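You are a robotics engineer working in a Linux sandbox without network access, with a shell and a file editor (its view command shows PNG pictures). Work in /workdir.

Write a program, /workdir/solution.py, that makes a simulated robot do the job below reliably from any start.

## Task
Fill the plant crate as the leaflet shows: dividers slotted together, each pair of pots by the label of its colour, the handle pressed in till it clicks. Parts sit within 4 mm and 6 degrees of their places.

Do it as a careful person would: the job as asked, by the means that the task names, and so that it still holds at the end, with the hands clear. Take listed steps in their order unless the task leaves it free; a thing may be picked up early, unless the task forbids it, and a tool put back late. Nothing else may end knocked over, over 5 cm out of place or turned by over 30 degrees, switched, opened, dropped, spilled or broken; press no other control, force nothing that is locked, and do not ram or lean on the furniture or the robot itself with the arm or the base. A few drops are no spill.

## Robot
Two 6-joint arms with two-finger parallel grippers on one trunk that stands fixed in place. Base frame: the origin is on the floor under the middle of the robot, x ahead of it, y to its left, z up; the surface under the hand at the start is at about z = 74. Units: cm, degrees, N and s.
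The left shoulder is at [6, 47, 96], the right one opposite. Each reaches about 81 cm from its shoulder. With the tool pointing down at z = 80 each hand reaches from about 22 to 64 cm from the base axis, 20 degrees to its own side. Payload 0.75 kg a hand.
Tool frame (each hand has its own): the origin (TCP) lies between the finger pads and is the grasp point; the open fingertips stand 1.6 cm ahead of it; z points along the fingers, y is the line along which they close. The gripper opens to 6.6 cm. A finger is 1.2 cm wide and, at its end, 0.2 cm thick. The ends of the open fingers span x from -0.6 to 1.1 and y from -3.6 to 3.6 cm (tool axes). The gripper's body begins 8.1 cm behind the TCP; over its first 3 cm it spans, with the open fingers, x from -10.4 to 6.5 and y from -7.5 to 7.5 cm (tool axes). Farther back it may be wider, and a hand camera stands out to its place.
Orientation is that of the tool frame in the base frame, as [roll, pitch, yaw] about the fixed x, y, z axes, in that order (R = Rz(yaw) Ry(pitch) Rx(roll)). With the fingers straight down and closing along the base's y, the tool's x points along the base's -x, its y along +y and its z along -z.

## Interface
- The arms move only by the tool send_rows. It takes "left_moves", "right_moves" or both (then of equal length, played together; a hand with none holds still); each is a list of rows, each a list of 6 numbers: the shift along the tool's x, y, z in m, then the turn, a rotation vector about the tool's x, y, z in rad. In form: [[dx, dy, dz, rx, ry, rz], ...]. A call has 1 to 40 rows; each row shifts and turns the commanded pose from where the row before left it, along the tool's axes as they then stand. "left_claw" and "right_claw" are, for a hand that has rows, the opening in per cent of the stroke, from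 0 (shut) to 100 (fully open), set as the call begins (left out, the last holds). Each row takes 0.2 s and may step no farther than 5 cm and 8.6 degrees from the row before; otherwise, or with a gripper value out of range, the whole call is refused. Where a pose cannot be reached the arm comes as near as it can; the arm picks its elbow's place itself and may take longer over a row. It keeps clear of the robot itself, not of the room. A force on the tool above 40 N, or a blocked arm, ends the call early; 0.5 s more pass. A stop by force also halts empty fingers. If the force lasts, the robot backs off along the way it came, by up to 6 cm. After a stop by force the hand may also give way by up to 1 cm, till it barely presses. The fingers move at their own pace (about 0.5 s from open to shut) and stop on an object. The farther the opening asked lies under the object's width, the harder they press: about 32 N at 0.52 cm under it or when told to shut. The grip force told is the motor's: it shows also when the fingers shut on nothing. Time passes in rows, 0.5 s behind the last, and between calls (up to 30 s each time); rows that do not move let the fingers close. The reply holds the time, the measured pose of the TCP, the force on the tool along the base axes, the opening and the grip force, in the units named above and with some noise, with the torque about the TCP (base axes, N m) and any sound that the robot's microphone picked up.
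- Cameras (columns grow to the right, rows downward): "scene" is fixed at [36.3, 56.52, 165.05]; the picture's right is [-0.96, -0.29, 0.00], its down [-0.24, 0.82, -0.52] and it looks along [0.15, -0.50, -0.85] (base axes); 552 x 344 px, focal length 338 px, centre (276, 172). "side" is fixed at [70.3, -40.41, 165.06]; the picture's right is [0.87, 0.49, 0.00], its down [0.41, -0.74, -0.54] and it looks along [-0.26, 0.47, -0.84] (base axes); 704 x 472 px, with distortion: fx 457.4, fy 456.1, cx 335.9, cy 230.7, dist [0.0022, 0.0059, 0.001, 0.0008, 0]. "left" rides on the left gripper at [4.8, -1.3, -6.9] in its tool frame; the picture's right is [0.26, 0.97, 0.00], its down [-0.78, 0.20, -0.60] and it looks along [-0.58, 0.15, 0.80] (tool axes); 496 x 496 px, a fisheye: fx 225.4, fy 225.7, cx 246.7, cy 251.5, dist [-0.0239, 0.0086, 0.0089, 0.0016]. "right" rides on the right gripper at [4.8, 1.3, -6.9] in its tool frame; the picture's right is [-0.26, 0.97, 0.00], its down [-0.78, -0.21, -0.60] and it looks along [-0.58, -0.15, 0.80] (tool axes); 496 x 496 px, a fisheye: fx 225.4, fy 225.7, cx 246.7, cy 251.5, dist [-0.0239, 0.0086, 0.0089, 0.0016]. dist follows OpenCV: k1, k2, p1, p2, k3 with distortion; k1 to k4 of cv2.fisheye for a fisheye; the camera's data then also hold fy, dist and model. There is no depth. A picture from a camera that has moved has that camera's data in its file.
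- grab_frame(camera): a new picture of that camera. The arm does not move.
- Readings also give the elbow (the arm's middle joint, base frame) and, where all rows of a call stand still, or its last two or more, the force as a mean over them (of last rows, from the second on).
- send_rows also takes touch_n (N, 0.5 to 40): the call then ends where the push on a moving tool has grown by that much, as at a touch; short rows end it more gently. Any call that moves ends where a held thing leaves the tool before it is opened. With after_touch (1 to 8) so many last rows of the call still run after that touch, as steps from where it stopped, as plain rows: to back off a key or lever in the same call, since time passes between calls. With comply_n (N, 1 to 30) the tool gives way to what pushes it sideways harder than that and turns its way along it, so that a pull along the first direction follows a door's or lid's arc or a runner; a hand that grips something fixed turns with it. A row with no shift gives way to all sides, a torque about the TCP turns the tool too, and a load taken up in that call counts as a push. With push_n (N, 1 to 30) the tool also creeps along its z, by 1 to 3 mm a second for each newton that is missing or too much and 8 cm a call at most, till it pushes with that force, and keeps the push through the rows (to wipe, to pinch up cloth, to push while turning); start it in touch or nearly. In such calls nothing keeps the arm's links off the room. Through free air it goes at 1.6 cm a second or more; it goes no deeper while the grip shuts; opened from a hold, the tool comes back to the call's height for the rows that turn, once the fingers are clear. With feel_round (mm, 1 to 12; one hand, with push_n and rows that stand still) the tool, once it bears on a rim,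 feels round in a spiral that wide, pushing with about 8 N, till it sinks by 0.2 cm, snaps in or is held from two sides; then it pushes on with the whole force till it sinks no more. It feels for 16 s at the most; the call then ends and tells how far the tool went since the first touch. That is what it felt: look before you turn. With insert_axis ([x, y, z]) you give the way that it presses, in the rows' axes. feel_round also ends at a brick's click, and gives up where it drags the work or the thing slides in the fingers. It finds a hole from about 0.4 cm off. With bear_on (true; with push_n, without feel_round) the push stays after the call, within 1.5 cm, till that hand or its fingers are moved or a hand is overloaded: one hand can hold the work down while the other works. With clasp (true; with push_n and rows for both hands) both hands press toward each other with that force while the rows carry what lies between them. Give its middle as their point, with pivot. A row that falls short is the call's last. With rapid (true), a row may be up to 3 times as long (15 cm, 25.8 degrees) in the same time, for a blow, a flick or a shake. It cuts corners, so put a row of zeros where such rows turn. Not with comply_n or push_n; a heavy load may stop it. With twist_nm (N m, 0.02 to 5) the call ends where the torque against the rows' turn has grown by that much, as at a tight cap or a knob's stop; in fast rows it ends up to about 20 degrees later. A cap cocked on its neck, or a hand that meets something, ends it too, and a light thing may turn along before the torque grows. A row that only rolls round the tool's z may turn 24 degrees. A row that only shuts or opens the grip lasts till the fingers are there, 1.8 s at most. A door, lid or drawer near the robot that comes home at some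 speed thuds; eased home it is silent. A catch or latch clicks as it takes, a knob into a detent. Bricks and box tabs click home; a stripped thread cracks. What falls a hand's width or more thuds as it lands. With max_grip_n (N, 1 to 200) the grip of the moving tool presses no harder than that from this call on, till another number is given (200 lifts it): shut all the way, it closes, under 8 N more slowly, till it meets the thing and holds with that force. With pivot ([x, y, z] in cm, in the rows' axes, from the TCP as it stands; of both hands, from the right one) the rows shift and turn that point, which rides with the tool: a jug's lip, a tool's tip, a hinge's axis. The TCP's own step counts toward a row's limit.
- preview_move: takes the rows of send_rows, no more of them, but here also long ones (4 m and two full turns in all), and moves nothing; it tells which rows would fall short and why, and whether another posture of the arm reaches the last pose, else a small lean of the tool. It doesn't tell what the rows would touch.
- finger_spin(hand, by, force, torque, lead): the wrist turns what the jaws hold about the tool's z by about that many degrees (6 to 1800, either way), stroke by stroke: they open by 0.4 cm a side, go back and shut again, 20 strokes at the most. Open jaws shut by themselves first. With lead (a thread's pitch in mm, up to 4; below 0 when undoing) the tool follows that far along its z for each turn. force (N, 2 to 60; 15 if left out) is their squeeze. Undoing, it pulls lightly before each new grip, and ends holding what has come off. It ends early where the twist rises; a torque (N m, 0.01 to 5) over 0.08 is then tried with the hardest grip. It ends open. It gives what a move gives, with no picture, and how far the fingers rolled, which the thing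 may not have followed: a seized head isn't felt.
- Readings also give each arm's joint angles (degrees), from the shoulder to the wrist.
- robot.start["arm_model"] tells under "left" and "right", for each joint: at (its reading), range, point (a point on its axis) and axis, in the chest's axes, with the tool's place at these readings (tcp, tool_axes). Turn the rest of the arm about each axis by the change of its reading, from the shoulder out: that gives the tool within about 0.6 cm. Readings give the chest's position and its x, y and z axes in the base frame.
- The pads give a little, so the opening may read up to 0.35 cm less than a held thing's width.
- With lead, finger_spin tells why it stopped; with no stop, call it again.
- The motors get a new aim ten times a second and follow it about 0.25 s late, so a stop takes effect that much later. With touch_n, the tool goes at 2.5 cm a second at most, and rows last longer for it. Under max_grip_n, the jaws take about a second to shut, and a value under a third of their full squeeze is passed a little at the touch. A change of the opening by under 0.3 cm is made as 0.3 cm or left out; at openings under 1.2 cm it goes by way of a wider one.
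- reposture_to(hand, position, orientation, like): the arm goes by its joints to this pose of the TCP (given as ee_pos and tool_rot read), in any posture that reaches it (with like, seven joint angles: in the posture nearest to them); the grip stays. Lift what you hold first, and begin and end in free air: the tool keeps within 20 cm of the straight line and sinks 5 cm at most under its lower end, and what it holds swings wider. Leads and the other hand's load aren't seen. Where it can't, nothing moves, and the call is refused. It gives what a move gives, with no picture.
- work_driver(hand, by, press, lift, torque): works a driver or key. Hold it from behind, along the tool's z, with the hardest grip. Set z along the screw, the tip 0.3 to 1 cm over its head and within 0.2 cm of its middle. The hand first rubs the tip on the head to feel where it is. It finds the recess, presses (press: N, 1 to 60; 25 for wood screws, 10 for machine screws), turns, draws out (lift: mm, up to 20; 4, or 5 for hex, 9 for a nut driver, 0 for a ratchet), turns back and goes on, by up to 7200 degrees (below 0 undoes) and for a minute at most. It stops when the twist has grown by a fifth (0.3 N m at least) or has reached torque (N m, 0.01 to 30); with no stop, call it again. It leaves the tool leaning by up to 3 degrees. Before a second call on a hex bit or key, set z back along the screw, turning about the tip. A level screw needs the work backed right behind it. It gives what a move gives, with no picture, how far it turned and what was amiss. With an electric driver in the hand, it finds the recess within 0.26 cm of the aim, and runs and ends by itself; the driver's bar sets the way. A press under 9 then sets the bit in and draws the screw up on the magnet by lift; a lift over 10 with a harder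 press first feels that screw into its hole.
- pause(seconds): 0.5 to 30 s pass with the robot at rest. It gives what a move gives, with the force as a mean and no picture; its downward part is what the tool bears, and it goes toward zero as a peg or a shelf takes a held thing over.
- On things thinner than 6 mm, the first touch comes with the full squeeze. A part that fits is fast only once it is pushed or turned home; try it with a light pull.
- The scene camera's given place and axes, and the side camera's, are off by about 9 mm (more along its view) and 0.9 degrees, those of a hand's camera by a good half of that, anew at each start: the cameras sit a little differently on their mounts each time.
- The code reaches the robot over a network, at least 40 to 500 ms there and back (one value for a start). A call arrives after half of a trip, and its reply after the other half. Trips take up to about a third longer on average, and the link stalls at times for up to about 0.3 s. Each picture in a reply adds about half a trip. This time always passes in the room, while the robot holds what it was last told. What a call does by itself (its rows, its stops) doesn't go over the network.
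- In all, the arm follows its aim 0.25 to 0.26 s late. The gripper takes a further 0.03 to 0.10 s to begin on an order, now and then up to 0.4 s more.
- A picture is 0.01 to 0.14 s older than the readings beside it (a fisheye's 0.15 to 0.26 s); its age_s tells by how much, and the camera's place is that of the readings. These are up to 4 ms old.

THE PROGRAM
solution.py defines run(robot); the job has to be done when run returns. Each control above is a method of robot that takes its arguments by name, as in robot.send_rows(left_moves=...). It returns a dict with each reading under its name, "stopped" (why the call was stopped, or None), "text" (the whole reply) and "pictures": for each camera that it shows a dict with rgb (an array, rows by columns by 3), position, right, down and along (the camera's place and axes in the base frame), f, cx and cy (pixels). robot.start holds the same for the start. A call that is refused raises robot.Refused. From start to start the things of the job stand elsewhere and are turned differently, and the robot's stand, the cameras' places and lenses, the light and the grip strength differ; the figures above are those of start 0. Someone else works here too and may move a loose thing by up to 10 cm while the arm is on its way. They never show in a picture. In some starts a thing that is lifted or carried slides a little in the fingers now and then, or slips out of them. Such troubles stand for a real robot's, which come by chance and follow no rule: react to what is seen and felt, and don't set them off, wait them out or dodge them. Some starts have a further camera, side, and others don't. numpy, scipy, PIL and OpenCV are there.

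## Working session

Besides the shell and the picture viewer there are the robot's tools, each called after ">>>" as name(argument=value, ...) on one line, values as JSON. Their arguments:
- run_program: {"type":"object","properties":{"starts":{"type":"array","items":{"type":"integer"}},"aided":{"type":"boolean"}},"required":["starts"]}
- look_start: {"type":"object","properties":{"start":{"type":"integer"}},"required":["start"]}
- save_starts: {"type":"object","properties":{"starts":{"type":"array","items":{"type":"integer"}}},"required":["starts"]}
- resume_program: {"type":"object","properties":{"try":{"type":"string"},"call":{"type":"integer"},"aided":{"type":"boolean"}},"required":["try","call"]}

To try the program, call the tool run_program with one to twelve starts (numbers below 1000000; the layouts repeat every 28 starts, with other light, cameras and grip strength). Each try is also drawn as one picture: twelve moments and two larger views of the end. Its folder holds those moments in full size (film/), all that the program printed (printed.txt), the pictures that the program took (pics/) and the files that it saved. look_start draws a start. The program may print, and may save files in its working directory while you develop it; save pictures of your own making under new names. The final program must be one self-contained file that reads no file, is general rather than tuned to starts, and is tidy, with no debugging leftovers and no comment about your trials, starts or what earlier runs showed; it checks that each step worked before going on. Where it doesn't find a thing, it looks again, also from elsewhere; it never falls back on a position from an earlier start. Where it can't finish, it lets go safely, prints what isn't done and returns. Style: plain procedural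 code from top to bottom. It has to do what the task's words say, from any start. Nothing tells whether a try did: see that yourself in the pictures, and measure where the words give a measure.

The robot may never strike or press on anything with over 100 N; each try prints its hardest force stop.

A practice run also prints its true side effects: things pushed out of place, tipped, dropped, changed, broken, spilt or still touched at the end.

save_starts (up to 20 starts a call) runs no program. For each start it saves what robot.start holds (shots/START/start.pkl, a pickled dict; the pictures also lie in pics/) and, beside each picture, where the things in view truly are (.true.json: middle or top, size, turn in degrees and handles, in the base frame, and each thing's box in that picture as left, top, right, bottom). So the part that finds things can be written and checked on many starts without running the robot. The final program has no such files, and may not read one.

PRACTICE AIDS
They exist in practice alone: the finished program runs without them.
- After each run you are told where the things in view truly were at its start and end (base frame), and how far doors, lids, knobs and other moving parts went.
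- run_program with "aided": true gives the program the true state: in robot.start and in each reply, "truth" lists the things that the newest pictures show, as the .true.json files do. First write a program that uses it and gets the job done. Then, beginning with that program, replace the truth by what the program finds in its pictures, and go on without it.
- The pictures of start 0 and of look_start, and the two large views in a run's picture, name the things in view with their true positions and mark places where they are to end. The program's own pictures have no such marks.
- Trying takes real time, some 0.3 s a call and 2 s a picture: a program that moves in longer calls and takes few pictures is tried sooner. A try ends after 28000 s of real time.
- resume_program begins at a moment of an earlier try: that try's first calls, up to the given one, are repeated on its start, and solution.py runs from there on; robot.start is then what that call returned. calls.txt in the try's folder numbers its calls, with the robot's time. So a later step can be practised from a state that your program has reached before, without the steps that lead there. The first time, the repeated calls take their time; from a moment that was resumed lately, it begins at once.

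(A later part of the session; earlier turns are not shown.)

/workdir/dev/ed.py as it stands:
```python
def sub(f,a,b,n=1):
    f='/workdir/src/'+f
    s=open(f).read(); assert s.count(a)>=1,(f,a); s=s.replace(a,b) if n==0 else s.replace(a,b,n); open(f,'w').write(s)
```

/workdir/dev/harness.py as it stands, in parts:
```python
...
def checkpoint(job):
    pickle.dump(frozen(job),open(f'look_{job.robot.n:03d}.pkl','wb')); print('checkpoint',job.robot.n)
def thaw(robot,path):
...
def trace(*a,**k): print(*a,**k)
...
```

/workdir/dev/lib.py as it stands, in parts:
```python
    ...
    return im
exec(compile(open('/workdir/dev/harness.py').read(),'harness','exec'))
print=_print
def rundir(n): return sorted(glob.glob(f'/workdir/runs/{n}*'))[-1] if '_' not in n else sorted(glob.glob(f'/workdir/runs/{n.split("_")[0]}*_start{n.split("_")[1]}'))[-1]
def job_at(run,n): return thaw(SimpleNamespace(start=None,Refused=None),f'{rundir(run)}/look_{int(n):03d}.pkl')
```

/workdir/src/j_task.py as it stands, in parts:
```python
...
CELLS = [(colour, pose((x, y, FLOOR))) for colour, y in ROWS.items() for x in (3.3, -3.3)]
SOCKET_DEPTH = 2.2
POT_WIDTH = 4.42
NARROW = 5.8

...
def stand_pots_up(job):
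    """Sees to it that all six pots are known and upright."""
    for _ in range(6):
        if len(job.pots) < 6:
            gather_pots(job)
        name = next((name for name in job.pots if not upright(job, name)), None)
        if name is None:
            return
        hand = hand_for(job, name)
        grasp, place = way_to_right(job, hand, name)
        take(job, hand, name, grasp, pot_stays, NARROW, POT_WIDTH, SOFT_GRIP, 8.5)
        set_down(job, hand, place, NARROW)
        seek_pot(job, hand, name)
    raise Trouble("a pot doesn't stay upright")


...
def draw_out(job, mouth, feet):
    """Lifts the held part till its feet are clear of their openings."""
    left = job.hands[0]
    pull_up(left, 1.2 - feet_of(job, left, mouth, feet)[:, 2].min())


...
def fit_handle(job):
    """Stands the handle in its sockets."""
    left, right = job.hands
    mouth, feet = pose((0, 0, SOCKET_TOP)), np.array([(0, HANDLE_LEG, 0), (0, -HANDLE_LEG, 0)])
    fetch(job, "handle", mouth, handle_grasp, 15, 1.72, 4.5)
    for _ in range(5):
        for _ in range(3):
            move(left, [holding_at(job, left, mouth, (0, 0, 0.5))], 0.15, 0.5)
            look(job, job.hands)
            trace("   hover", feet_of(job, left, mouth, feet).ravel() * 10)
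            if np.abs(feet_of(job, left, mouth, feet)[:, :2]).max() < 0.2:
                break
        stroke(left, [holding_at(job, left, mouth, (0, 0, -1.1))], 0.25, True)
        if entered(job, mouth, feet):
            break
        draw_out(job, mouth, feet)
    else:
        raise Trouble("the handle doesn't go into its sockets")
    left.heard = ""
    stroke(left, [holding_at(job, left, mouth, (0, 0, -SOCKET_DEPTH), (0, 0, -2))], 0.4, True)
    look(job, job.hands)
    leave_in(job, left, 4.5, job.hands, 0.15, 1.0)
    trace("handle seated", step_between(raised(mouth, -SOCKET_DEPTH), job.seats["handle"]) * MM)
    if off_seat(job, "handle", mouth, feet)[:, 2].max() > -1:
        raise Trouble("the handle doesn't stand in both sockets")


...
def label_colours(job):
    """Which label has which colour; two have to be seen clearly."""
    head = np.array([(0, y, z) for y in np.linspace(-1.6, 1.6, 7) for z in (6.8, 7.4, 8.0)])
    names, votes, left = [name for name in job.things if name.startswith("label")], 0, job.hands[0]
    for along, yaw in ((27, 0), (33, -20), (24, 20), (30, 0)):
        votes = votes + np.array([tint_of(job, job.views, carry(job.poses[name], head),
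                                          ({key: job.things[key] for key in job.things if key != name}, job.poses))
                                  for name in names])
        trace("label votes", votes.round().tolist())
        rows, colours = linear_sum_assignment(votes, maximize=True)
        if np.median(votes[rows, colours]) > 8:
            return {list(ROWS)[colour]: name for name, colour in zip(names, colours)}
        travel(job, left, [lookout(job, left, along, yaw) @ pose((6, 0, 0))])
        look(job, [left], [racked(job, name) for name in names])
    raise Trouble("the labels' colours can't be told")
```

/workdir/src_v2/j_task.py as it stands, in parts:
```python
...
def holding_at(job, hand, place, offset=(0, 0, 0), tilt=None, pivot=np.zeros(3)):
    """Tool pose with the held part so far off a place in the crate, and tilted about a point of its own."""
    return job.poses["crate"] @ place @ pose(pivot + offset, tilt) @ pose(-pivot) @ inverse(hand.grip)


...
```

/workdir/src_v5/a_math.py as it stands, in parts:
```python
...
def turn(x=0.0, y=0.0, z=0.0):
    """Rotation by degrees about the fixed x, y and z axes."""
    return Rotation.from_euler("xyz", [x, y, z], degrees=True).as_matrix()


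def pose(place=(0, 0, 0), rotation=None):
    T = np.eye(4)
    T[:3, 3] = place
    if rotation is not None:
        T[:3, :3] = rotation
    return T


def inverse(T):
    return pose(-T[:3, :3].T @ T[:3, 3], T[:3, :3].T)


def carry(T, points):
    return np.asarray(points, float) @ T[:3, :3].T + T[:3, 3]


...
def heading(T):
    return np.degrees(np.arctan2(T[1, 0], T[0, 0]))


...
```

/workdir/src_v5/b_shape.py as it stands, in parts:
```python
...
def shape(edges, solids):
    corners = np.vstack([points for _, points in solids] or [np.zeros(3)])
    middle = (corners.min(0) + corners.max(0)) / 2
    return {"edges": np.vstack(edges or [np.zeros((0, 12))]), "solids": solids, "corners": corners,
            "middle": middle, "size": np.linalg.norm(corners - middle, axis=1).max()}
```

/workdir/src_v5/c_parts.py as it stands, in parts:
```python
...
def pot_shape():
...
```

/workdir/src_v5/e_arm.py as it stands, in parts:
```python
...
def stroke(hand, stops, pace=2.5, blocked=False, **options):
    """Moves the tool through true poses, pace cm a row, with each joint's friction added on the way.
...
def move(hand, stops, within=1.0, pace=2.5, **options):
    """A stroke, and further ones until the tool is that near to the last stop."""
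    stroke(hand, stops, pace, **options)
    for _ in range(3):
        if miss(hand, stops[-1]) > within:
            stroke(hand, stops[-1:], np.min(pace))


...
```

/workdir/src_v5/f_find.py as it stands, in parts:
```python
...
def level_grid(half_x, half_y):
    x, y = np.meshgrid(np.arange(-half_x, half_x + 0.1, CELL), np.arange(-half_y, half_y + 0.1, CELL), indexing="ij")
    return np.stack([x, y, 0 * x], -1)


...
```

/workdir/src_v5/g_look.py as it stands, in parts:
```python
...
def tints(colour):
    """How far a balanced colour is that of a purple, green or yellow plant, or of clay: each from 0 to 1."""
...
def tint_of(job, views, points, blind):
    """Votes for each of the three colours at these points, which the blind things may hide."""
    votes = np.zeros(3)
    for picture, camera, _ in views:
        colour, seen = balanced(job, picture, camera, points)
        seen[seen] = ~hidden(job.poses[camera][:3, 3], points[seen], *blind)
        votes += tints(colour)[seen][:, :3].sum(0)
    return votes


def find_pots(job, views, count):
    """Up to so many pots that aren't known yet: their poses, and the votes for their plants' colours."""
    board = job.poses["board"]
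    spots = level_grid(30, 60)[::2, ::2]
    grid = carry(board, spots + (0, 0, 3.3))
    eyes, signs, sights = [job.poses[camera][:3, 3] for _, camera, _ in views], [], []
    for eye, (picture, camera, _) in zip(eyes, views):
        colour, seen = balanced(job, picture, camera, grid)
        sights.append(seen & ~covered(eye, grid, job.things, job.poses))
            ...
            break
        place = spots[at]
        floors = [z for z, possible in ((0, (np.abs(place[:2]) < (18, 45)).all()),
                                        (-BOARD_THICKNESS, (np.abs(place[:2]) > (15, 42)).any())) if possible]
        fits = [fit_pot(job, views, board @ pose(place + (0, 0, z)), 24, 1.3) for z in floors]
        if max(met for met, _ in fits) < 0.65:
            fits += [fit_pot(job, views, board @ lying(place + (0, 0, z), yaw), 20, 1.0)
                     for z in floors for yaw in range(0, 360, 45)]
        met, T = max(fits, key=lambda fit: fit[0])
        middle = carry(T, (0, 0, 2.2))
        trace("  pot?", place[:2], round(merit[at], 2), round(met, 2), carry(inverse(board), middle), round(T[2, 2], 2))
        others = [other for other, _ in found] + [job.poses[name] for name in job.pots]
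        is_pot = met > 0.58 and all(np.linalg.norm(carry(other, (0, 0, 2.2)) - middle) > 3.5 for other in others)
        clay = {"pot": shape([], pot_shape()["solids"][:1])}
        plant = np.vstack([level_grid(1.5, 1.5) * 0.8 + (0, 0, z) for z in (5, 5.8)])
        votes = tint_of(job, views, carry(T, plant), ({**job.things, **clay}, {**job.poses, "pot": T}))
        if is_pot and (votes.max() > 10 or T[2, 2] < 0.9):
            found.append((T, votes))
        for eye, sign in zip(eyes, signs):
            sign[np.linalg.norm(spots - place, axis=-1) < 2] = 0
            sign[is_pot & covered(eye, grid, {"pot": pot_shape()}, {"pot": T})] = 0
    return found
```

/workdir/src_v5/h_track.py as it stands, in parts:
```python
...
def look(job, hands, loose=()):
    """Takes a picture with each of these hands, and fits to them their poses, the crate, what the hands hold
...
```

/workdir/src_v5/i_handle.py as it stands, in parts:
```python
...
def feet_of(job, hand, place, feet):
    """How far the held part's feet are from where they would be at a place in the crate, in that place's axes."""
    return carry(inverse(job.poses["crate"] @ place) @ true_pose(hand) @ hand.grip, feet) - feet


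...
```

>>> resume_program(try="035_start4", call=276, aided=true)

```text
start 4: the program ran to its end; ended at 700 s after 185 calls; force stops 0; side effects: crate handle is still touched; picture: runs/040_start4/film.png
truly, at the start (base frame, cm): short divider middle [49.5, 23.3, 76.8], turned -90.0 degrees; short divider middle [53.5, 23.3, 76.8], turned -90.0 degrees; long divider middle [57.5, 23.3, 76.8], turned -90.0 degrees; potted purple pup middle [66.6, -37.1, 78.3], turned 29.0 degrees; potted purple pup middle [52.2, -47.4, 78.3], turned 117.0 degrees; purple label middle [41.5, 15.8, 79.8], turned -90.0 degrees; potted green pup middle [45.2, -31.4, 78.3], turned 143.0 degrees; potted green pup middle [57.4, -39.9, 78.3], turned -84.0 degrees; green label middle [41.5, 30.8, 79.8], turned -90.0 degrees; potted yellow pup middle [43.0, -16.2, 78.3], turned -81.0 degrees; potted yellow pup middle [45.0, -44.7, 78.3], turned -83.0 degrees; yellow label middle [41.5, 23.3, 79.8], turned -90.0 degrees; crate handle middle [65.3, 23.3, 82.4], turned -90.0 degrees; blue potting board middle [52.5, -5.2, 76.1], turned -90.0 degrees; plant crate middle [57.0, -5.2, 77.1], turned -90.0 degrees
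truly, at the end (base frame, cm): short divider middle [43.8, -3.9, 77.1], turned 8.0 degrees; short divider middle [42.8, 2.6, 77.1], turned 8.0 degrees; long divider middle [43.3, -0.7, 77.1], turned -82.0 degrees; potted purple pup middle [45.5, 6.5, 78.9], turned 74.0 degrees; potted purple pup middle [39.0, 5.5, 78.9], turned 175.0 degrees; purple label middle [49.2, 6.9, 80.1], turned -81.0 degrees; potted green pup middle [46.7, -0.1, 78.9], turned 171.0 degrees; potted green pup middle [40.1, -1.0, 78.9], turned -43.0 degrees; green label middle [50.2, 0.4, 80.1], turned -81.0 degrees; potted yellow pup middle [47.5, -6.6, 78.9], turned -75.0 degrees; potted yellow pup middle [41.0, -7.5, 78.9], turned -37.0 degrees; yellow label middle [51.2, -6.1, 80.1], turned -82.0 degrees; crate handle middle [42.9, -0.9, 87.2], turned -79.0 degrees; plant crate middle [43.3, -0.7, 77.1], turned -81.0 degrees; blue potting board middle [52.5, -5.2, 76.1], turned -90.0 degrees; crate leaflet middle [87.1, 0.9, 87.3], turned -96.0 degrees
True 1 [0.7 0.5] [-0.07  1.24 -2.01  0.31  1.24 -2.03] [  0.69   0.59 -18.56   0.66   0.62 -15.11]
False 3 [0.7 0.5] [-7.   10.61  1.01 -6.92 10.61  0.76] [-6.58  9.66  0.3  -6.11  9.66  0.41]
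False 3 [ 2.5 -2. ] [-20.64  10.82  23.71  -5.9   12.46   0.05] [-23.12  12.14  20.56  -6.54  13.63  -0.29]
False 3 [ 2.5 -2. ] [ 1.2  -0.11  4.17  2.01 -0.1   3.48] [ 3.69  1.32 -2.51  3.65  1.32 -2.76]
False 1 [ 1.31 -2.  ] [ 1.05 -1.45  3.58  0.83 -1.44  2.91] [ 2.58 -2.8  -0.1   2.25 -2.8  -0.18]
False 0 [ 0.63 -0.68] [-0.41 -0.49  2.57  0.04 -0.49  2.08] [ 4.11  0.43 -3.28  2.11  0.48 -7.77]
False 3 [-0.34 -0.66] [-0.75  0.16  4.63 -0.67  0.16  3.87] [-1.13  0.37 -1.29  0.98  0.42 -5.55]
False 2 [-0.03 -0.62] [-0.55 -1.04  4.23 -0.31 -1.03  3.97] [-1.93  0.45 -1.05  1.42  0.53 -6.54]
False 1 [ 0.35 -0.61] [0.21 0.   3.41 0.62 0.   3.23] [-0.51  0.26 -1.11  1.27  0.33 -6.65]
False 0 [ 0.48 -0.53] [ 1.51 -0.66  4.36 -0.52 -0.65  4.7 ] [ 1.89 -0.11 -0.92  2.52 -0.05 -6.04]
```

>>> resume_program(try="035_start18", call=302, aided=true)

```text
start 18: the program ran to its end; ended at 660 s after 127 calls; force stops 0; side effects: crate handle is still touched; picture: runs/041_start18/film.png
truly, at the start (base frame, cm): short divider middle [44.5, 33.3, 76.8], turned -90.0 degrees; short divider middle [48.5, 33.3, 76.8], turned -90.0 degrees; long divider middle [52.5, 33.3, 76.8], turned -90.0 degrees; potted purple pup middle [59.6, -21.3, 78.3], turned 110.0 degrees; potted purple pup middle [41.7, -26.2, 78.3], turned -96.0 degrees; purple label middle [36.5, 25.8, 79.8], turned -90.0 degrees; potted green pup middle [42.0, -38.1, 78.3], turned -153.0 degrees; potted green pup middle [56.0, -30.8, 78.3], turned -117.0 degrees; green label middle [36.5, 40.8, 79.8], turned -90.0 degrees; potted yellow pup middle [31.6, -7.2, 78.3], turned 155.0 degrees; potted yellow pup middle [33.8, 3.3, 78.3], turned -75.0 degrees; yellow label middle [36.5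, 33.3, 79.8], turned -90.0 degrees; crate handle middle [60.3, 33.3, 82.4], turned -90.0 degrees; blue potting board middle [47.5, 4.8, 76.1], turned -90.0 degrees; plant crate middle [52.0, 4.8, 77.1], turned -90.0 degrees
truly, at the end (base frame, cm): short divider middle [39.1, -1.2, 77.1], turned 4.0 degrees; short divider middle [38.6, 5.3, 77.1], turned 4.0 degrees; long divider middle [38.9, 2.0, 77.1], turned -87.0 degrees; potted purple pup middle [35.2, 8.6, 78.9], turned 146.0 degrees; potted purple pup middle [41.8, 8.9, 78.9], turned -68.0 degrees; purple label middle [45.4, 9.0, 80.1], turned -86.0 degrees; potted green pup middle [42.2, 2.4, 78.9], turned -114.0 degrees; potted green pup middle [35.6, 1.7, 78.9], turned -77.0 degrees; green label middle [45.8, 2.4, 80.1], turned -86.0 degrees; potted yellow pup middle [42.6, -4.3, 78.9], turned 148.0 degrees; potted yellow pup middle [36.0, -4.7, 78.9], turned -82.0 degrees; yellow label middle [46.3, -4.1, 80.1], turned -87.0 degrees; crate handle middle [39.1, 1.7, 87.1], turned -87.0 degrees; plant crate middle [38.9, 2.0, 77.1], turned -87.0 degrees; blue potting board middle [47.5, 4.8, 76.1], turned -90.0 degrees
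False 1 [0.7 0.5] [ 0.45  1.19 -0.14 -0.19  1.19 -0.53] [ 1.13  0.59 -4.67 -0.39  0.63 -0.64]
True 0 [0.83 0.46] [1.4  0.6  5.89 1.66 0.6  4.35] [  0.35   0.72 -11.6    1.5    0.72 -10.89]
True 0 [0.7 0.5] [1.63 0.5  4.12 0.32 0.5  3.87] [  0.07   2.05  -9.91   1.6    2.07 -12.54]
True 1 [0.7 0.5] [ 0.42 -0.09  5.15  0.92 -0.09  5.61] [ 0.66  1.66 -7.58  0.97  1.67 -9.67]
False 1 [0.7 0.5] [ 1.65 -0.57  4.19  1.12 -0.57  5.58] [ 0.38 -1.23  0.45 -1.3  -1.22 -0.47]
True 2 [1.17 1.19] [1.17 1.52 2.94 1.56 1.52 2.46] [ 1.35  0.69 -7.94  1.63  0.69 -9.31]
True 0 [0.7 0.5] [-0.22  1.48  5.34  0.48  1.5   2.4 ] [  0.09   0.69 -10.76   1.27   0.69 -10.74]
False 0 [0.7 0.5] [ 0.3  -0.61  4.45  1.19 -0.6   5.13] [ 1.93  1.66 -4.68  4.53  1.71 -8.71]
False 1 [-0.31  0.03] [-0.27 -0.5   2.79  0.91 -0.49  3.07] [ 0.28 -2.22  0.73  0.36 -2.21 -0.66]
False 2 [-0.16  1.11] [-0.3   0.01  3.23 -0.48  0.01  3.56] [-0.04 -0.38 -0.13 -0.71 -0.38 -0.64]
```

```bash
cd /workdir; grep -vE "^  look" runs/040_start4/log.txt | cut -c1-130 | head -70; ls runs/040_start4/*.pkl | xargs -n1 basename | tr '\n' ' '; cat dev/show.py
```

```text
   entered [  0.69   0.59 -18.56   0.66   0.62 -15.11]
   SLIDE handle [ 0.27 -0.07 -0.63] [ 2.5  -0.13  0.62]
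   entered [-6.58  9.66  0.3  -6.11  9.66  0.41]
   BINDS [-4.79  5.93  0.17  0.95  0.8  -0.04]
   BINDS [-5.54  4.88  0.79  0.96  0.81  0.15]
   BINDS [-6.34  5.07  0.36  0.88  0.69  0.05]
   BINDS [-6.51  4.62  4.5   0.59  0.63  0.15]
   SLIDE handle [ 0.63 -0.16 -0.77] [ 3.3  -0.13  0.79]
   SLIDE handle [-0.22 -1.09  0.48] [-0.4   4.33  0.29]
   SLIDE handle [ 1.51 -0.87 -0.29] [ 8.92  6.61 -0.1 ]
   SLIDE handle [ 3.4  -1.4   0.11] [11.99  7.12 -0.83]
   entered [-23.12  12.14  20.56  -6.54  13.63  -0.29]
   entered [ 3.69  1.32 -2.51  3.65  1.32 -2.76]
   entered [ 2.58 -2.8  -0.1   2.25 -2.8  -0.18]
   entered [ 4.11  0.43 -3.28  2.11  0.48 -7.77]
   entered [-1.13  0.37 -1.29  0.98  0.42 -5.55]
   entered [-1.93  0.45 -1.05  1.42  0.53 -6.54]
   entered [-0.51  0.26 -1.11  1.27  0.33 -6.65]
   entered [ 1.89 -0.11 -0.92  2.52 -0.05 -6.04]
look_282.pkl look_288.pkl look_291.pkl look_299.pkl look_305.pkl look_311.pkl look_317.pkl look_320.pkl look_335.pkl look_341.pkl look_347.pkl look_353.pkl look_356.pkl look_363.pkl look_367.pkl look_371.pkl look_376.pkl look_379.pkl look_386.pkl look_390.pkl look_393.pkl look_400.pkl look_403.pkl look_410.pkl look_413.pkl look_416.pkl look_421.pkl look_424.pkl look_430.pkl look_435.pkl look_439.pkl look_442.pkl look_446.pkl look_449.pkl look_452.pkl look_457.pkl look_460.pkl # show.py run n[:cam][:x0,y0,x1,y1] ... [-s scale] [-c cols] [-raw]   (crop in the turned picture)
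from lib import *
import sys
a=sys.argv[1:]; s=2; cols=2; raw=False
if '-s' in a: i=a.index('-s'); s=float(a[i+1]); del a[i:i+2]
if '-c' in a: i=a.index('-c'); cols=int(a[i+1]); del a[i:i+2]
if '-raw' in a: a.remove('-raw'); raw=True
ims=[]
for w in a[1:]:
    w=w.split(':'); job=job_at(a[0],w[0])
    for p,c,_ in job.views:
        if len(w)>1 and w[1] and c[0]!=w[1]: continue
        im=(cv2.resize(p['rgb'][:,:,::-1],None,fx=s,fy=s,interpolation=cv2.INTER_CUBIC) if raw else draw(p,c,job.things,job.poses,s=s))[::-1,::-1]
        x0,y0,x1,y1=[int(float(v)*s) for v in (w[2].split(',') if len(w)>2 else (0,100,496,496))]
        im=im[y0:y1,x0:x1].copy(); cv2.putText(im,f'{w[0]} {c}',(3,14),0,0.5,(0,255,255),1); ims.append(im)
H=max(i.shape[0] for i in ims);W=max(i.shape[1] for i in ims)
ims=[np.pad(i,((0,H-i.shape[0]),(0,W-i.shape[1]),(0,0))) for i in ims]; cols=min(cols,len(ims))
while len(ims)%cols: ims.append(ims[0]*0)
cv2.imwrite('/workdir/dev/m1.png',np.vstack([np.hstack(ims[i:i+cols]) for i in range(0,len(ims),cols)]))
```

```bash
cd /workdir/dev; python3 show.py 040_4 282 291 460 -s 1.5 -c 2
```

```text
(no output)
```

View /workdir/dev/m1.png

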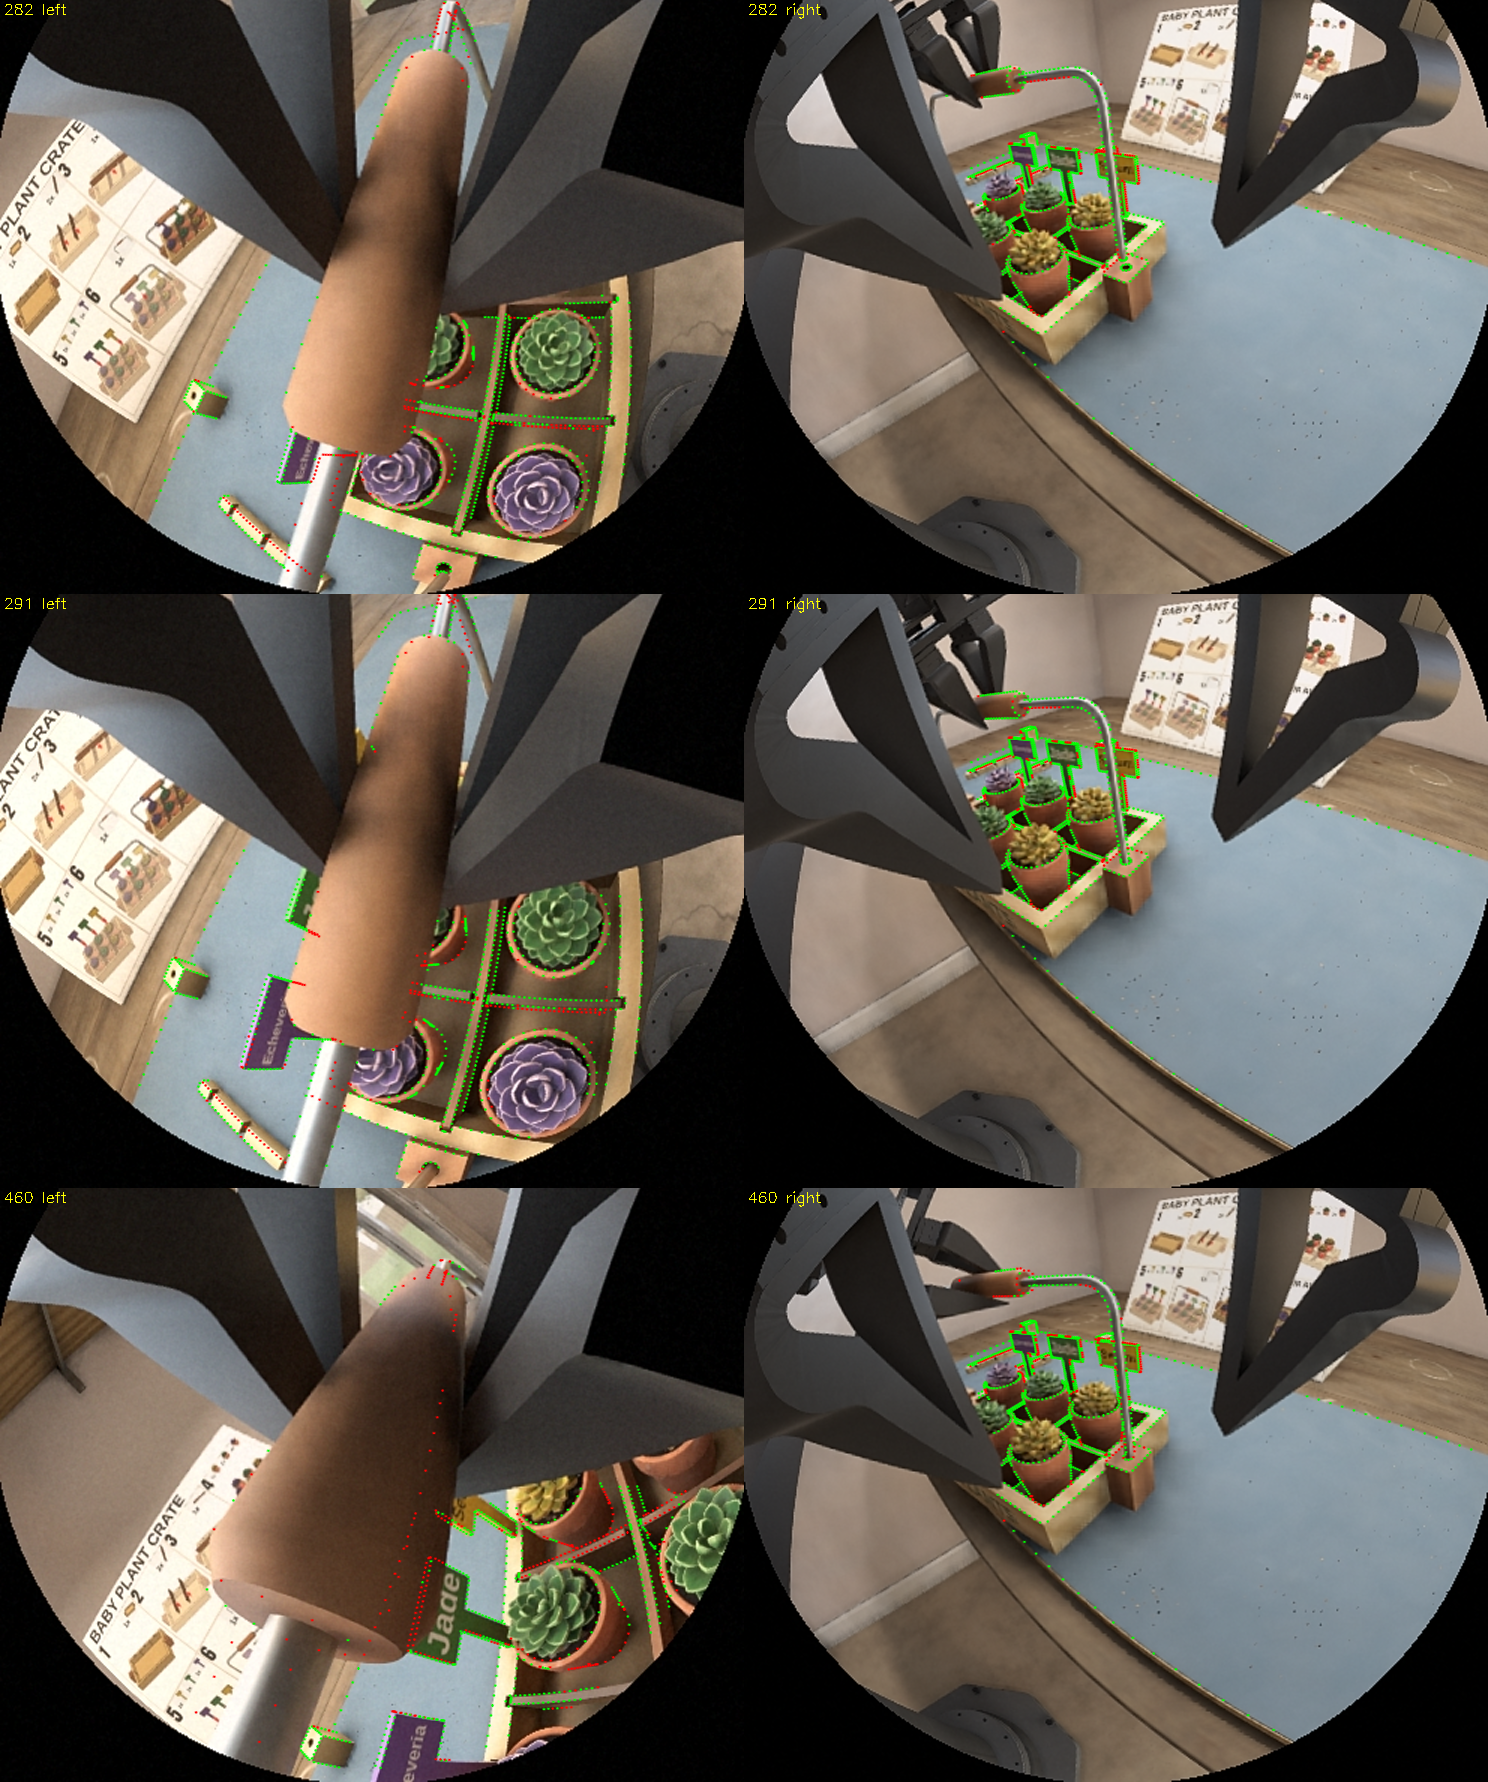

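```bash
cd /workdir/dev; python3 - <<'E'
from ed import sub
sub('j_task.py',"""    for _ in range(5):
        for _ in range(3):
            move(left, [holding_at(job, left, mouth, (0, 0, 0.5))], 0.15, 0.5)
            look(job, job.hands)
            trace("   hover", feet_of(job, left, mouth, feet).ravel() * 10)
            if np.abs(feet_of(job, left, mouth, feet)[:, :2]).max() < 0.2:
                break
        stroke(left, [holding_at(job, left, mouth, (0, 0, -1.1))], 0.25, True)
""","""    for _ in range(6):
        for _ in range(3):
            move(left, [holding_at(job, left, mouth, (*GLINT, 0.6))], 0.15, 0.5)
            look(job, job.hands)
            off = feet_of(job, left, mouth, feet)
            trace("   hover", off.ravel() * 10)
            if np.abs(off[:, :2] - GLINT).max() < 0.17:
                break
            if off[:, 2].min() < 0.15:
                draw_out(job, mouth, feet)
        stroke(left, [holding_at(job, left, mouth, (*GLINT, -1.0))], 0.25, True)
""")
sub('j_task.py',"SOCKET_DEPTH = 2.2\n","SOCKET_DEPTH = 2.2\nGLINT = (0.06, 0.05)  # how far from their true place the handle's shiny legs appear\n")
E
head -c 900 ../shots/0/pics/000_scene.true.json; grep -hE "pot over|pot . seated|^pots" ../runs/035_start{9,15}/log.txt
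```

```text
{"time_s": 0.0, "things": [{"name": "short divider", "centre": [44.5, 33.3, 76.8], "size": [13.4, 0.4, 2.6], "yaw": -90.0, "tilt": 0, "foot_top_z": [75.5, 78.1], "box": [263, 245, 280, 297]}, {"name": "short divider", "centre": [48.5, 33.3, 76.8], "size": [13.4, 0.4, 2.6], "yaw": -90.0, "tilt": 0, "foot_top_z": [75.5, 78.1], "box": [247, 240, 266, 292]}, {"name": "long divider", "centre": [52.5, 33.3, 76.8], "size": [20.0, 0.4, 2.6], "yaw": -90.0, "tilt": 0, "foot_top_z": [75.5, 78.1], "box": [227, 225, 256, 300]}, {"name": "potted purple pup", "centre": [58.3, -21.3, 78.3], "size": [4.5, 4.5, 6.1], "yaw": 169.0, "tilt": 0, "foot_top_z": [75.2, 81.3], "box": [275, 95, 288, 113]}, {"name": "potted purple pup", "centre": [38.8, -33.4, 78.3], "size": [4.5, 4.5, 6.1], "yaw": -112.0, "tilt": 0, "foot_top_z": [75.2, 81.3], "box": [338, 83, 352, 101]}, {"name": "purple label", "centre": [36.5,    pot over [1.47 0.45 3.93]
pot 2 seated [ 1.24  1.37  0.   -0.   -0.02  0.15]
   pot over [ 0.74 -0.41  5.56]
pot 1 seated [ 1.85  2.2   0.06 -0.03 -0.01  0.15]
   pot over [ 0.11 -0.25  2.43]
pot 1 seated [ 0.48  1.49  0.04 -0.03  0.03  0.15]
   pot over [ 0.39 -0.46  2.72]
pot 5 seated [ 2.44  1.83  0.13 -0.07  0.05  0.06]
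   pot over [ 0.57 -0.24  4.47]
pot 5 seated [ 1.77  1.76  0.11 -0.08  0.01  0.01]
   pot over [-1.01  0.25  3.38]
pot 6 seated [ 0.85  0.55  0.14  0.01 -0.02  0.05]
   pot over [0.32 0.15 2.87]
pot 3 seated [ 0.45  0.04  0.07 -0.05  0.01  0.11]
   pot over [-0.61  0.46  3.65]
pot 4 seated [ 1.3   1.88  0.1  -0.06  0.05 -0.02]
pots [np.float64(1.8), np.float64(1.4), np.float64(2.5), np.float64(0.7), np.float64(0.5), np.float64(2.5)]
   pot over [ 0.45 -0.25  4.17]
pot 2 seated [ 2.79  2.04  0.04 -0.05 -0.02 -0.05]
   pot over [ 1.24 -0.73  4.32]
pot 2 seated [ 2.09  0.06  0.01 -0.03 -0.01 -0.01]
   pot over [-1.35  0.77  2.63]
pot 1 seated [ 2.31  1.21  0.08 -0.03  0.02 -0.04]
   pot over [ 0.18 -1.61  2.39]
pot 3 seated [ 0.18 -2.85  0.12 -0.09  0.04 -0.06]
   pot over [-0.58 -1.68  4.12]
pot 3 seated [ 1.82  0.57  0.1  -0.03 -0.01 -0.15]
   pot over [ 0.46 -1.7   3.78]
pot 5 seated [-1.49  1.03  0.14 -0.05  0.03  0.1 ]
   pot over [-1.04 -0.69  4.05]
pot 6 seated [-0.49 -0.04  0.08 -0.05 -0.   -0.17]
   pot over [ 0.47 -0.81  4.97]
pot 4 seated [ 1.05  1.82  0.09 -0.03  0.02 -0.2 ]
pots [np.float64(2.0), np.float64(2.6), np.float64(2.0), np.float64(2.0), np.float64(0.4), np.float64(2.0)]
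```

```bash
cd /workdir; ls runs/035_start9 | grep -v pkl; ls runs/035_start9/pics | tail -5; tail -3 runs/035_start9/calls.txt | cut -c1-300; ls runs/035_start9/film
```

```text
calls.txt
film
film.png
log.txt
pics
printed.txt
solution.py
362_right.png
368_left.json
368_left.png
369_right.json
369_right.png
326 580.5 s grab_frame
327 583.1 s send_rows
328 585.3 s send_rows
00_0s.png
01_25s.png
02_49s.png
03_82s.png
04_116s.png
05_152s.png
06_193s.png
07_241s.png
08_304s.png
09_382s.png
10_476s.png
11_585s.png
```

```bash
cd /workdir; grep -E "pot\?" runs/0[2-3]*/log.txt | awk '{ if ($NF<0.9) print }' | cut -c1-150 | head -50
```

```text
runs/028_start12/log.txt:  pot? [25. -7.] 0.2 0.37 [28.76 -5.54  0.84] 0.18
runs/028_start12/log.txt:  pot? [ 3. -8.] 0.2 0.2 [ 1.38 -9.17  2.06] 0.18
runs/028_start12/log.txt:  pot? [ 0. -7.] 0.19 0.22 [-0.21 -8.92  2.01] 0.18
runs/028_start12/log.txt:  pot? [25. -3.] 0.17 0.41 [28.45 -2.24  0.83] 0.18
runs/028_start12/log.txt:  pot? [ 6. -5.] 0.15 0.34 [ 8.88 -3.78  2.05] 0.18
runs/028_start14/log.txt:  pot? [ -7. -40.] 0.31 0.42 [ -7.12 -42.53   2.02] 0.18
runs/028_start14/log.txt:  pot? [ -7. -45.] 0.48 0.77 [ -6.17 -45.46   0.82] 0.18
runs/028_start26/log.txt:  pot? [ -3. -41.] 0.36 0.5 [ -3.09 -43.72   2.03] 0.18
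runs/028_start26/log.txt:  pot? [ -5. -45.] 0.65 0.34 [ -4.56 -45.36   0.82] 0.18
runs/028_start26/log.txt:  pot? [ -4. -47.] 0.24 0.25 [ -4.54 -45.68   0.78] 0.18
runs/028_start26/log.txt:  pot? [ -5. -43.] 0.15 0.2 [ -4.55 -43.44   0.84] 0.18
runs/028_start26/log.txt:  pot? [ -4. -44.] 0.52 0.72 [ -1.86 -45.25   0.84] 0.18
runs/028_start4/log.txt:  pot? [ 10. -30.] 0.29 0.3 [ 13.09 -28.49   2.02] 0.18
runs/028_start4/log.txt:  pot? [ 6. 18.] 0.24 0.43 [ 5.3  17.17  2.06] 0.18
runs/028_start4/log.txt:  pot? [-1. 12.] 0.42 0.35 [-0.44 11.57  2.03] 0.18
runs/028_start4/log.txt:  pot? [-1. 13.] 0.26 0.46 [-0.43 13.34  2.02] 0.18
runs/031_start12/log.txt:  pot? [25. -7.] 0.21 0.43 [28.67 -5.5   0.83] 0.18
runs/031_start12/log.txt:  pot? [ 3. -8.] 0.21 0.22 [ 1.47 -9.11  2.07] 0.18
runs/031_start12/log.txt:  pot? [ 0. -7.] 0.19 0.26 [-0.14 -8.93  2.  ] 0.18
runs/031_start4/log.txt:  pot? [ 10. -30.] 0.29 0.47 [ 13.53 -29.08   2.03] 0.18
runs/031_start7/log.txt:  pot? [26. -4.] 0.32 0.34 [29.22 -6.33  0.87] 0.18
runs/031_start7/log.txt:  pot? [ 7. 26.] 0.58 0.36 [ 7.47 27.04  2.02] 0.18
runs/031_start7/log.txt:  pot? [26. -6.] 0.29 0.28 [30.19 -8.3   0.76] 0.18
runs/031_start7/log.txt:  pot? [ 7. 24.] 0.16 0.31 [ 3.63 23.37  2.01] 0.18
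runs/032_start11/log.txt:  pot? [-5. 13.] 0.4 0.28 [-4.35 13.76  2.03] 0.18
runs/032_start11/log.txt:  pot? [-4. 15.] 0.36 0.46 [-4.77 16.19  2.01] 0.18
runs/032_start13/log.txt:  pot? [ 23. -13.] 0.27 0.39 [ 26.28 -13.46   0.83] 0.18
runs/032_start13/log.txt:  pot? [26. -5.] 0.22 0.42 [27.72 -3.4   0.84] 0.18
runs/032_start13/log.txt:  pot? [ 22. -15.] 0.19 0.4 [ 26.06 -13.28   0.83] 0.18
runs/032_start13/log.txt:  pot? [ 23. -11.] 0.17 0.36 [ 26.94 -11.65   0.87] 0.18
runs/032_start15/log.txt:  pot? [ 26. -11.] 0.26 0.35 [ 29.86 -10.92   0.83] 0.18
runs/032_start4/log.txt:  pot? [ 10. -30.] 0.29 0.26 [ 13.26 -32.55   2.06] 0.18
runs/032_start4/log.txt:  pot? [ 16. -32.] 0.77 0.35 [ 15.66 -31.18   0.89] 0.18
runs/032_start6/log.txt:  pot? [ -8. -28.] 0.6 0.64 [ -7.1  -27.51   2.06] 0.18
runs/032_start6/log.txt:  pot? [ -1. -38.] 0.51 0.66 [  0.22 -38.52   2.03] 0.18
runs/032_start6/log.txt:  pot? [ -1. -38.] 0.48 0.6 [  0.21 -38.43   2.04] 0.18
runs/032_start6/log.txt:  pot? [ -1. -37.] 0.49 0.51 [  0.14 -38.51   2.03] 0.18
runs/032_start6/log.txt:  pot? [ -2. -37.] 0.35 0.47 [ -0.12 -38.99   2.02] 0.18
runs/032_start6/log.txt:  pot? [ -2. -38.] 0.34 0.58 [  0.17 -38.39   2.03] 0.18
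runs/032_start8/log.txt:  pot? [ -8. -39.] 0.74 0.27 [ -8.33 -39.82   2.1 ] 0.18
runs/035_start15/log.txt:  pot? [ 30. -15.] 0.27 0.56 [ 30.49 -14.81   0.83] 0.18
runs/035_start15/log.txt:  pot? [ 25. -11.] 0.17 0.3 [ 29.77 -10.21   0.83] 0.18
runs/035_start17/log.txt:  pot? [30. -6.] 0.19 0.29 [35.08 -4.16  0.83] 0.18
runs/035_start19/log.txt:  pot? [ 28. -11.] 0.18 0.38 [ 32.62 -11.19   0.83] 0.18
runs/035_start22/log.txt:  pot? [30. -3.] 0.19 0.39 [35.07 -1.83  0.83] 0.18
runs/035_start23/log.txt:  pot? [ 26. -10.] 0.23 0.51 [30.88 -9.64  0.84] 0.18
runs/035_start4/log.txt:  pot? [28. -7.] 0.23 0.4 [31.91 -9.95  0.85] 0.18
```

```bash
cd /workdir/dev; python3 - <<'E'
from ed import sub
sub('g_look.py','''    """Votes for each of the three colours at these points, which the blind things may hide."""
    votes = np.zeros(3)
''','''    """Votes for each of the four tints at these points, which the blind things may hide."""
    votes = np.zeros(4)
''')
sub('g_look.py',"tints(colour)[seen][:, :3].sum(0)","tints(colour)[seen].sum(0)")
sub('g_look.py','''        trace("  pot?", place[:2], round(merit[at], 2), round(met, 2), carry(inverse(board), middle), round(T[2, 2], 2))
''','''        body = np.vstack([level_grid(1, 1) + (0, 0, z) for z in (0.8, 1.6, 2.4)])
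        clay = tint_of(job, views, carry(T, body), (job.things, job.poses))[3] / (body.size / 3)
        trace("  pot?", place[:2], round(merit[at], 2), round(met, 2), carry(inverse(board), middle), round(clay, 2), round(T[2, 2], 2))
''')
sub('g_look.py','''        clay = {"pot": shape([], pot_shape()["solids"][:1])}
''','''        bare = {"pot": shape([], pot_shape()["solids"][:1])}
''')
sub('g_look.py','({**job.things, **clay}, {**job.poses, "pot": T}))','({**job.things, **bare}, {**job.poses, "pot": T}))[:3]')
sub('j_task.py',"""for key in job.things if key != name}, job.poses))
""","""for key in job.things if key != name}, job.poses))[:3]
""")
E
cat > t_clay.py <<'E'
from lib import *
import sys,re
trace=lambda *a,**k: (a[-1]<0.9) and print(*a)
for run in sys.argv[1:]:
    lines=open(rundir(run)+'/log.txt').read().split('\n'); n=None; todo=[]
    for l in lines:
        m=re.match(r'  look (\d+)',l)
        if m: n=int(m.group(1))
        if 'pot?' in l and l.endswith(' 0.18') and n not in todo: todo.append(n)
    for n in todo:
        job=job_at(run,n); print(run,n,list(job.pots))
        find_pots(job,job.views,6-len(job.pots))
E
timeout 550 python3 t_clay.py 028_14 028_26 032_6 032_8 032_4 035_15 035_23 032_13 031_7 2>&1 | cut -c1-120
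```

```text
028_14 10 []
  pot? [ 12. -40.] 0.74 0.87 [ 10.67 -39.17   2.2 ] 0.99 1.0
  pot? [  4. -25.] 0.64 0.94 [  3.14 -24.85   2.22] 1.7 1.0
  pot? [-13. -27.] 0.64 0.96 [-12.96 -26.99   2.21] 0.42 1.0
  pot? [-11. -17.] 0.62 0.95 [-11.57 -16.78   2.2 ] 0.0 1.0
  pot? [  9. -30.] 0.52 0.86 [ 11.47 -30.74   2.19] 0.91 1.0
  pot? [ -7. -40.] 0.31 0.42 [ -7.54 -43.79   2.03] 0.08 0.18
  pot? [30. -9.] 0.21 0.39 [34.67 -9.31  0.81] 0.0 0.18
  pot? [ 30. -14.] 0.18 0.28 [ 33.62 -12.09   0.84] 0.0 0.18
028_14 12 ['pot 1', 'pot 2', 'pot 3', 'pot 4', 'pot 5', 'pot 6']
028_26 10 []
  pot? [  8. -39.] 0.7 0.87 [  6.25 -37.07   2.2 ] 0.93 1.0
  pot? [-11.  -4.] 0.64 0.95 [-10.48  -3.49   2.19] 0.23 1.0
  pot? [  8. -29.] 0.62 0.85 [  7.24 -28.14   2.17] 1.2 1.0
  pot? [-13. -24.] 0.58 0.96 [-12.97 -24.05   2.2 ] 0.34 1.0
  pot? [ -3. -41.] 0.36 0.38 [ -3.47 -44.43   2.03] 0.07 0.18
028_26 103 ['pot 1', 'pot 2', 'pot 3', 'pot 4', 'pot 5', 'pot 6']
028_26 105 ['pot 1', 'pot 2', 'pot 3', 'pot 4', 'pot 6']
  pot? [ -4. -44.] 0.52 0.7 [ -1.88 -45.21   0.82] 0.53 0.18
032_6 164 ['pot 1', 'pot 2', 'pot 4', 'pot 5', 'pot 6', 'pot 3']
032_6 197 ['pot 1', 'pot 2', 'pot 4', 'pot 5', 'pot 3']
  pot? [ -1. -38.] 0.51 0.7 [  0.2  -38.51   2.04] 0.83 0.18
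032_6 199 ['pot 1', 'pot 2', 'pot 4', 'pot 5', 'pot 3']
  pot? [ -1. -38.] 0.48 0.66 [  0.18 -38.44   2.04] 0.81 0.18
032_6 201 ['pot 1', 'pot 2', 'pot 4', 'pot 5', 'pot 3']
  pot? [ -1. -37.] 0.49 0.64 [  0.21 -38.51   2.04] 0.81 0.18
032_6 207 ['pot 1', 'pot 2', 'pot 4', 'pot 5', 'pot 3']
  pot? [ -2. -37.] 0.35 0.69 [  0.1  -39.06   2.03] 0.94 0.18
032_6 213 ['pot 1', 'pot 2', 'pot 4', 'pot 5', 'pot 3']
  pot? [ -2. -38.] 0.34 0.64 [  0.16 -38.38   2.03] 0.42 0.18
032_8 146 ['pot 1', 'pot 2', 'pot 3', 'pot 4', 'pot 5', 'pot 6']
032_4 10 []
  pot? [ -7. -27.] 0.73 0.95 [ -7.25 -26.18   2.2 ] 0.44 1.0
  pot? [ -1. -41.] 0.66 0.72 [ -0.21 -42.21   2.19] 0.93 1.0
  pot? [  6. -36.] 0.65 0.95 [  4.99 -34.75   2.19] 0.88 1.0
  pot? [ -9. -11.] 0.65 0.94 [ -9.49 -11.01   2.2 ] 0.08 1.0
  pot? [ 10. -30.] 0.29 0.32 [ 12.37 -32.13   2.02] 0.88 0.18
  pot? [ -7. -38.] 0.27 0.97 [ -7.37 -39.56   2.19] 0.37 1.0
  pot? [28. -7.] 0.23 0.33 [ 31.99 -10.03   0.84] 0.0 0.18
032_4 134 ['pot 1', 'pot 2', 'pot 3', 'pot 4', 'pot 5', 'pot 6']
035_15 10 []
  pot? [  6. -28.] 0.74 0.87 [  5.85 -27.45   2.2 ] 1.86 1.0
  pot? [-13. -21.] 0.69 0.84 [-13.19 -20.69   2.21] 0.16 1.0
  pot? [  5. -34.] 0.67 0.77 [  6.61 -35.71   2.2 ] 1.77 1.0
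  pot? [  8. -18.] 0.6 0.87 [  9.5  -18.93   2.18] 1.17 1.0
  pot? [ 30. -15.] 0.27 0.56 [ 30.49 -14.81   0.83] 0.0 0.18
  pot? [ 25. -11.] 0.17 0.3 [ 29.77 -10.21   0.83] 0.0 0.18
035_23 10 []
  pot? [  5. -31.] 0.67 0.92 [  5.33 -31.24   2.21] 0.87 1.0
  pot? [-12.  -9.] 0.67 0.85 [-11.56  -9.06   2.24] 0.03 1.0
  pot? [ -8. -30.] 0.65 1.0 [ -7.92 -29.26   2.21] 0.65 1.0
  pot? [-13. -20.] 0.62 0.84 [-13.43 -19.35   2.21] 0.06 1.0
  pot? [ 12. -32.] 0.59 0.81 [ 14.07 -33.18   2.2 ] 0.95 1.0
  pot? [ 26. -10.] 0.23 0.51 [30.88 -9.64  0.84] 0.0 0.18
032_13 10 []
  pot? [  2. -28.] 0.77 0.97 [  1.73 -28.02   2.21] 1.06 1.0
  pot? [ -1. -40.] 0.72 0.89 [ -1.44 -38.33   2.2 ] 0.98 1.0
  pot? [ -5. -21.] 0.68 0.97 [ -4.9  -20.69   2.22] 0.54 1.0
  pot? [-14.   3.] 0.62 0.98 [-14.16   2.99   2.18] 0.85 1.0
  pot? [ 10. -27.] 0.4 0.89 [ 12.64 -28.6    2.18] 0.96 1.0
  pot? [ 23. -13.] 0.28 0.42 [ 26.17 -13.5    0.84] 0.0 0.18
  pot? [ 28. -12.] 0.26 0.5 [ 28.34 -10.66   0.83] 0.0 0.18
  pot? [28.  0.] 0.22 0.35 [28.46 -3.77  0.98] 0.28 1.0
  pot? [ 22. -15.] 0.19 0.27 [ 25.17 -13.58   0.84] 0.0 0.18
  pot? [25. -5.] 0.18 0.46 [27.65 -3.36  0.83] 0.17 0.18
  pot? [ 28. -16.] 0.18 0.55 [ 29.08 -16.1    0.82] 0.01 0.18
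  pot? [ 23. -11.] 0.17 0.25 [ 20.25 -12.7    0.83] 0.0 0.18
031_7 10 []
  pot? [ -5. -32.] 0.58 1.0 [ -4.18 -32.29   2.2 ] 0.61 1.0
  pot? [ 11. -40.] 0.57 0.82 [  9.33 -37.61   2.19] 0.88 1.0
  pot? [-9. 11.] 0.54 0.96 [-9.39 10.31  2.21] 0.39 1.0
  pot? [  8. -25.] 0.5 0.93 [ 10.07 -26.59   2.2 ] 0.79 1.0
  pot? [ -1. -22.] 0.42 0.98 [ -0.43 -21.58   2.2 ] 0.44 1.0
  pot? [26. -4.] 0.23 0.42 [29.95 -6.47  1.  ] 0.0 1.0
  pot? [30. -6.] 0.17 0.49 [29.6  -6.19  0.84] 0.0 0.18
031_7 22 ['pot 1', 'pot 2', 'pot 3', 'pot 4', 'pot 5', 'pot 6']
```

```bash
cd /workdir/dev; python3 - <<'E'
from ed import sub
s=open('/workdir/src/g_look.py').read()
a=s.index("        met, T = max(fits, key=lambda fit: fit[0])\n")
b=s.index("        for eye, sign in zip(eyes, signs):")
s=s[:a]+'''        met, T = max(fits, key=lambda fit: fit[0])
        middle, others = carry(T, (0, 0, 2.2)), [other for other, _ in found] + [job.poses[name] for name in job.pots]
        votes, clay = pot_tints(job, views, T)
        trace("  pot?", place[:2], round(merit[at], 2), round(met, 2), carry(inverse(board), middle), round(clay, 2), round(T[2, 2], 2))
        is_pot = met > 0.56 and (votes.max() > 10 if T[2, 2] > 0.9 else clay > 0.3)
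        is_pot = is_pot and all(np.linalg.norm(carry(other, (0, 0, 2.2)) - middle) > 3.5 for other in others)
        if is_pot:
            found.append((T, votes))
'''+s[b:]
s=s.replace('''def find_pots(job, views, count):''','''def pot_tints(job, views, T):
    """For a pot at T: the votes for its plant's colour, and how much of its body looks like clay."""
    plant = np.vstack([level_grid(1.5, 1.5) * 0.8 + (0, 0, z) for z in (5, 5.8)])
    body = np.vstack([level_grid(1, 1) + (0, 0, z) for z in (0.8, 1.6, 2.4)])
    blind = {**job.things, "pot": shape([], pot_shape()["solids"][:1])}, {**job.poses, "pot": T}
    return (tint_of(job, views, carry(T, plant), blind)[:3],
            tint_of(job, views, carry(T, body), (job.things, job.poses))[3] / body[..., 0].size)


def find_pots(job, views, count):''')
open('/workdir/src/g_look.py','w').write(s)
h=open('harness.py').read()
h=h.replace("""open(f'look_{job.robot.n:03d}.pkl','wb')); print('checkpoint',job.robot.n)""","""open(f'look_{job.robot.n:03d}.pkl','wb')); print('checkpoint',job.robot.n); pot_truth(job)""")
h+='''
def pot_truth(job):
    tr=vars(job.robot).get('truth'); cr=[t for t in tr or [] if t['name']=='plant crate']
    if not cr: return
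    yaw=heading(job.poses['crate']); ty=(cr[0]['yaw']+90+90)%180-90; yaw=np.clip(yaw,ty-.5,ty+.5)
    C=inverse(pose(cr[0]['centre'],turn(z=yaw))); out=[]
    P=np.array([carry(C,t['centre'])[:2] for t in tr if 'potted' in t['name']]).reshape(-1,2)
    for n in job.pots:
        if n in job.seats and len(P):
            e=job.seats[n][:2,3]; p=P[np.argmin(np.linalg.norm(P-e,axis=1))]; c=min((c[:2,3] for _,c in CELLS),key=lambda c:np.linalg.norm(c-e))
            if np.linalg.norm(p-e)<1: out.append(f'{c} est {(e-c)*10} true {(p-c)*10}')
    if out: print('   TRUTH',' | '.join(out))
'''
open('harness.py','w').write(h)
E
cd ..; ./mk.sh; timeout 300 python3 - <<'E'
import sys; sys.path.insert(0,'/workdir/dev')
from lib import *
job=job_at('032_6',197); print(len(find_pots(job,job.views,1)))
job=job_at('035_15',10); print(len(find_pots(job,job.views,6)))
E
```

```text
  pot? [ -1. -38.] 0.51 0.7 [  0.2  -38.51   2.04] 0.83 0.18
1
  pot? [  6. -28.] 0.74 0.87 [  5.85 -27.45   2.2 ] 1.86 1.0
  pot? [-13. -21.] 0.69 0.84 [-13.19 -20.69   2.21] 0.16 1.0
  pot? [  5. -34.] 0.67 0.77 [  6.61 -35.71   2.2 ] 1.77 1.0
  pot? [  8. -18.] 0.6 0.87 [  9.5  -18.93   2.18] 1.17 1.0
  pot? [ 30. -15.] 0.27 0.56 [ 30.49 -14.81   0.83] 0.0 0.18
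  pot? [ 25. -11.] 0.17 0.3 [ 29.77 -10.21   0.83] 0.0 0.18
4
```

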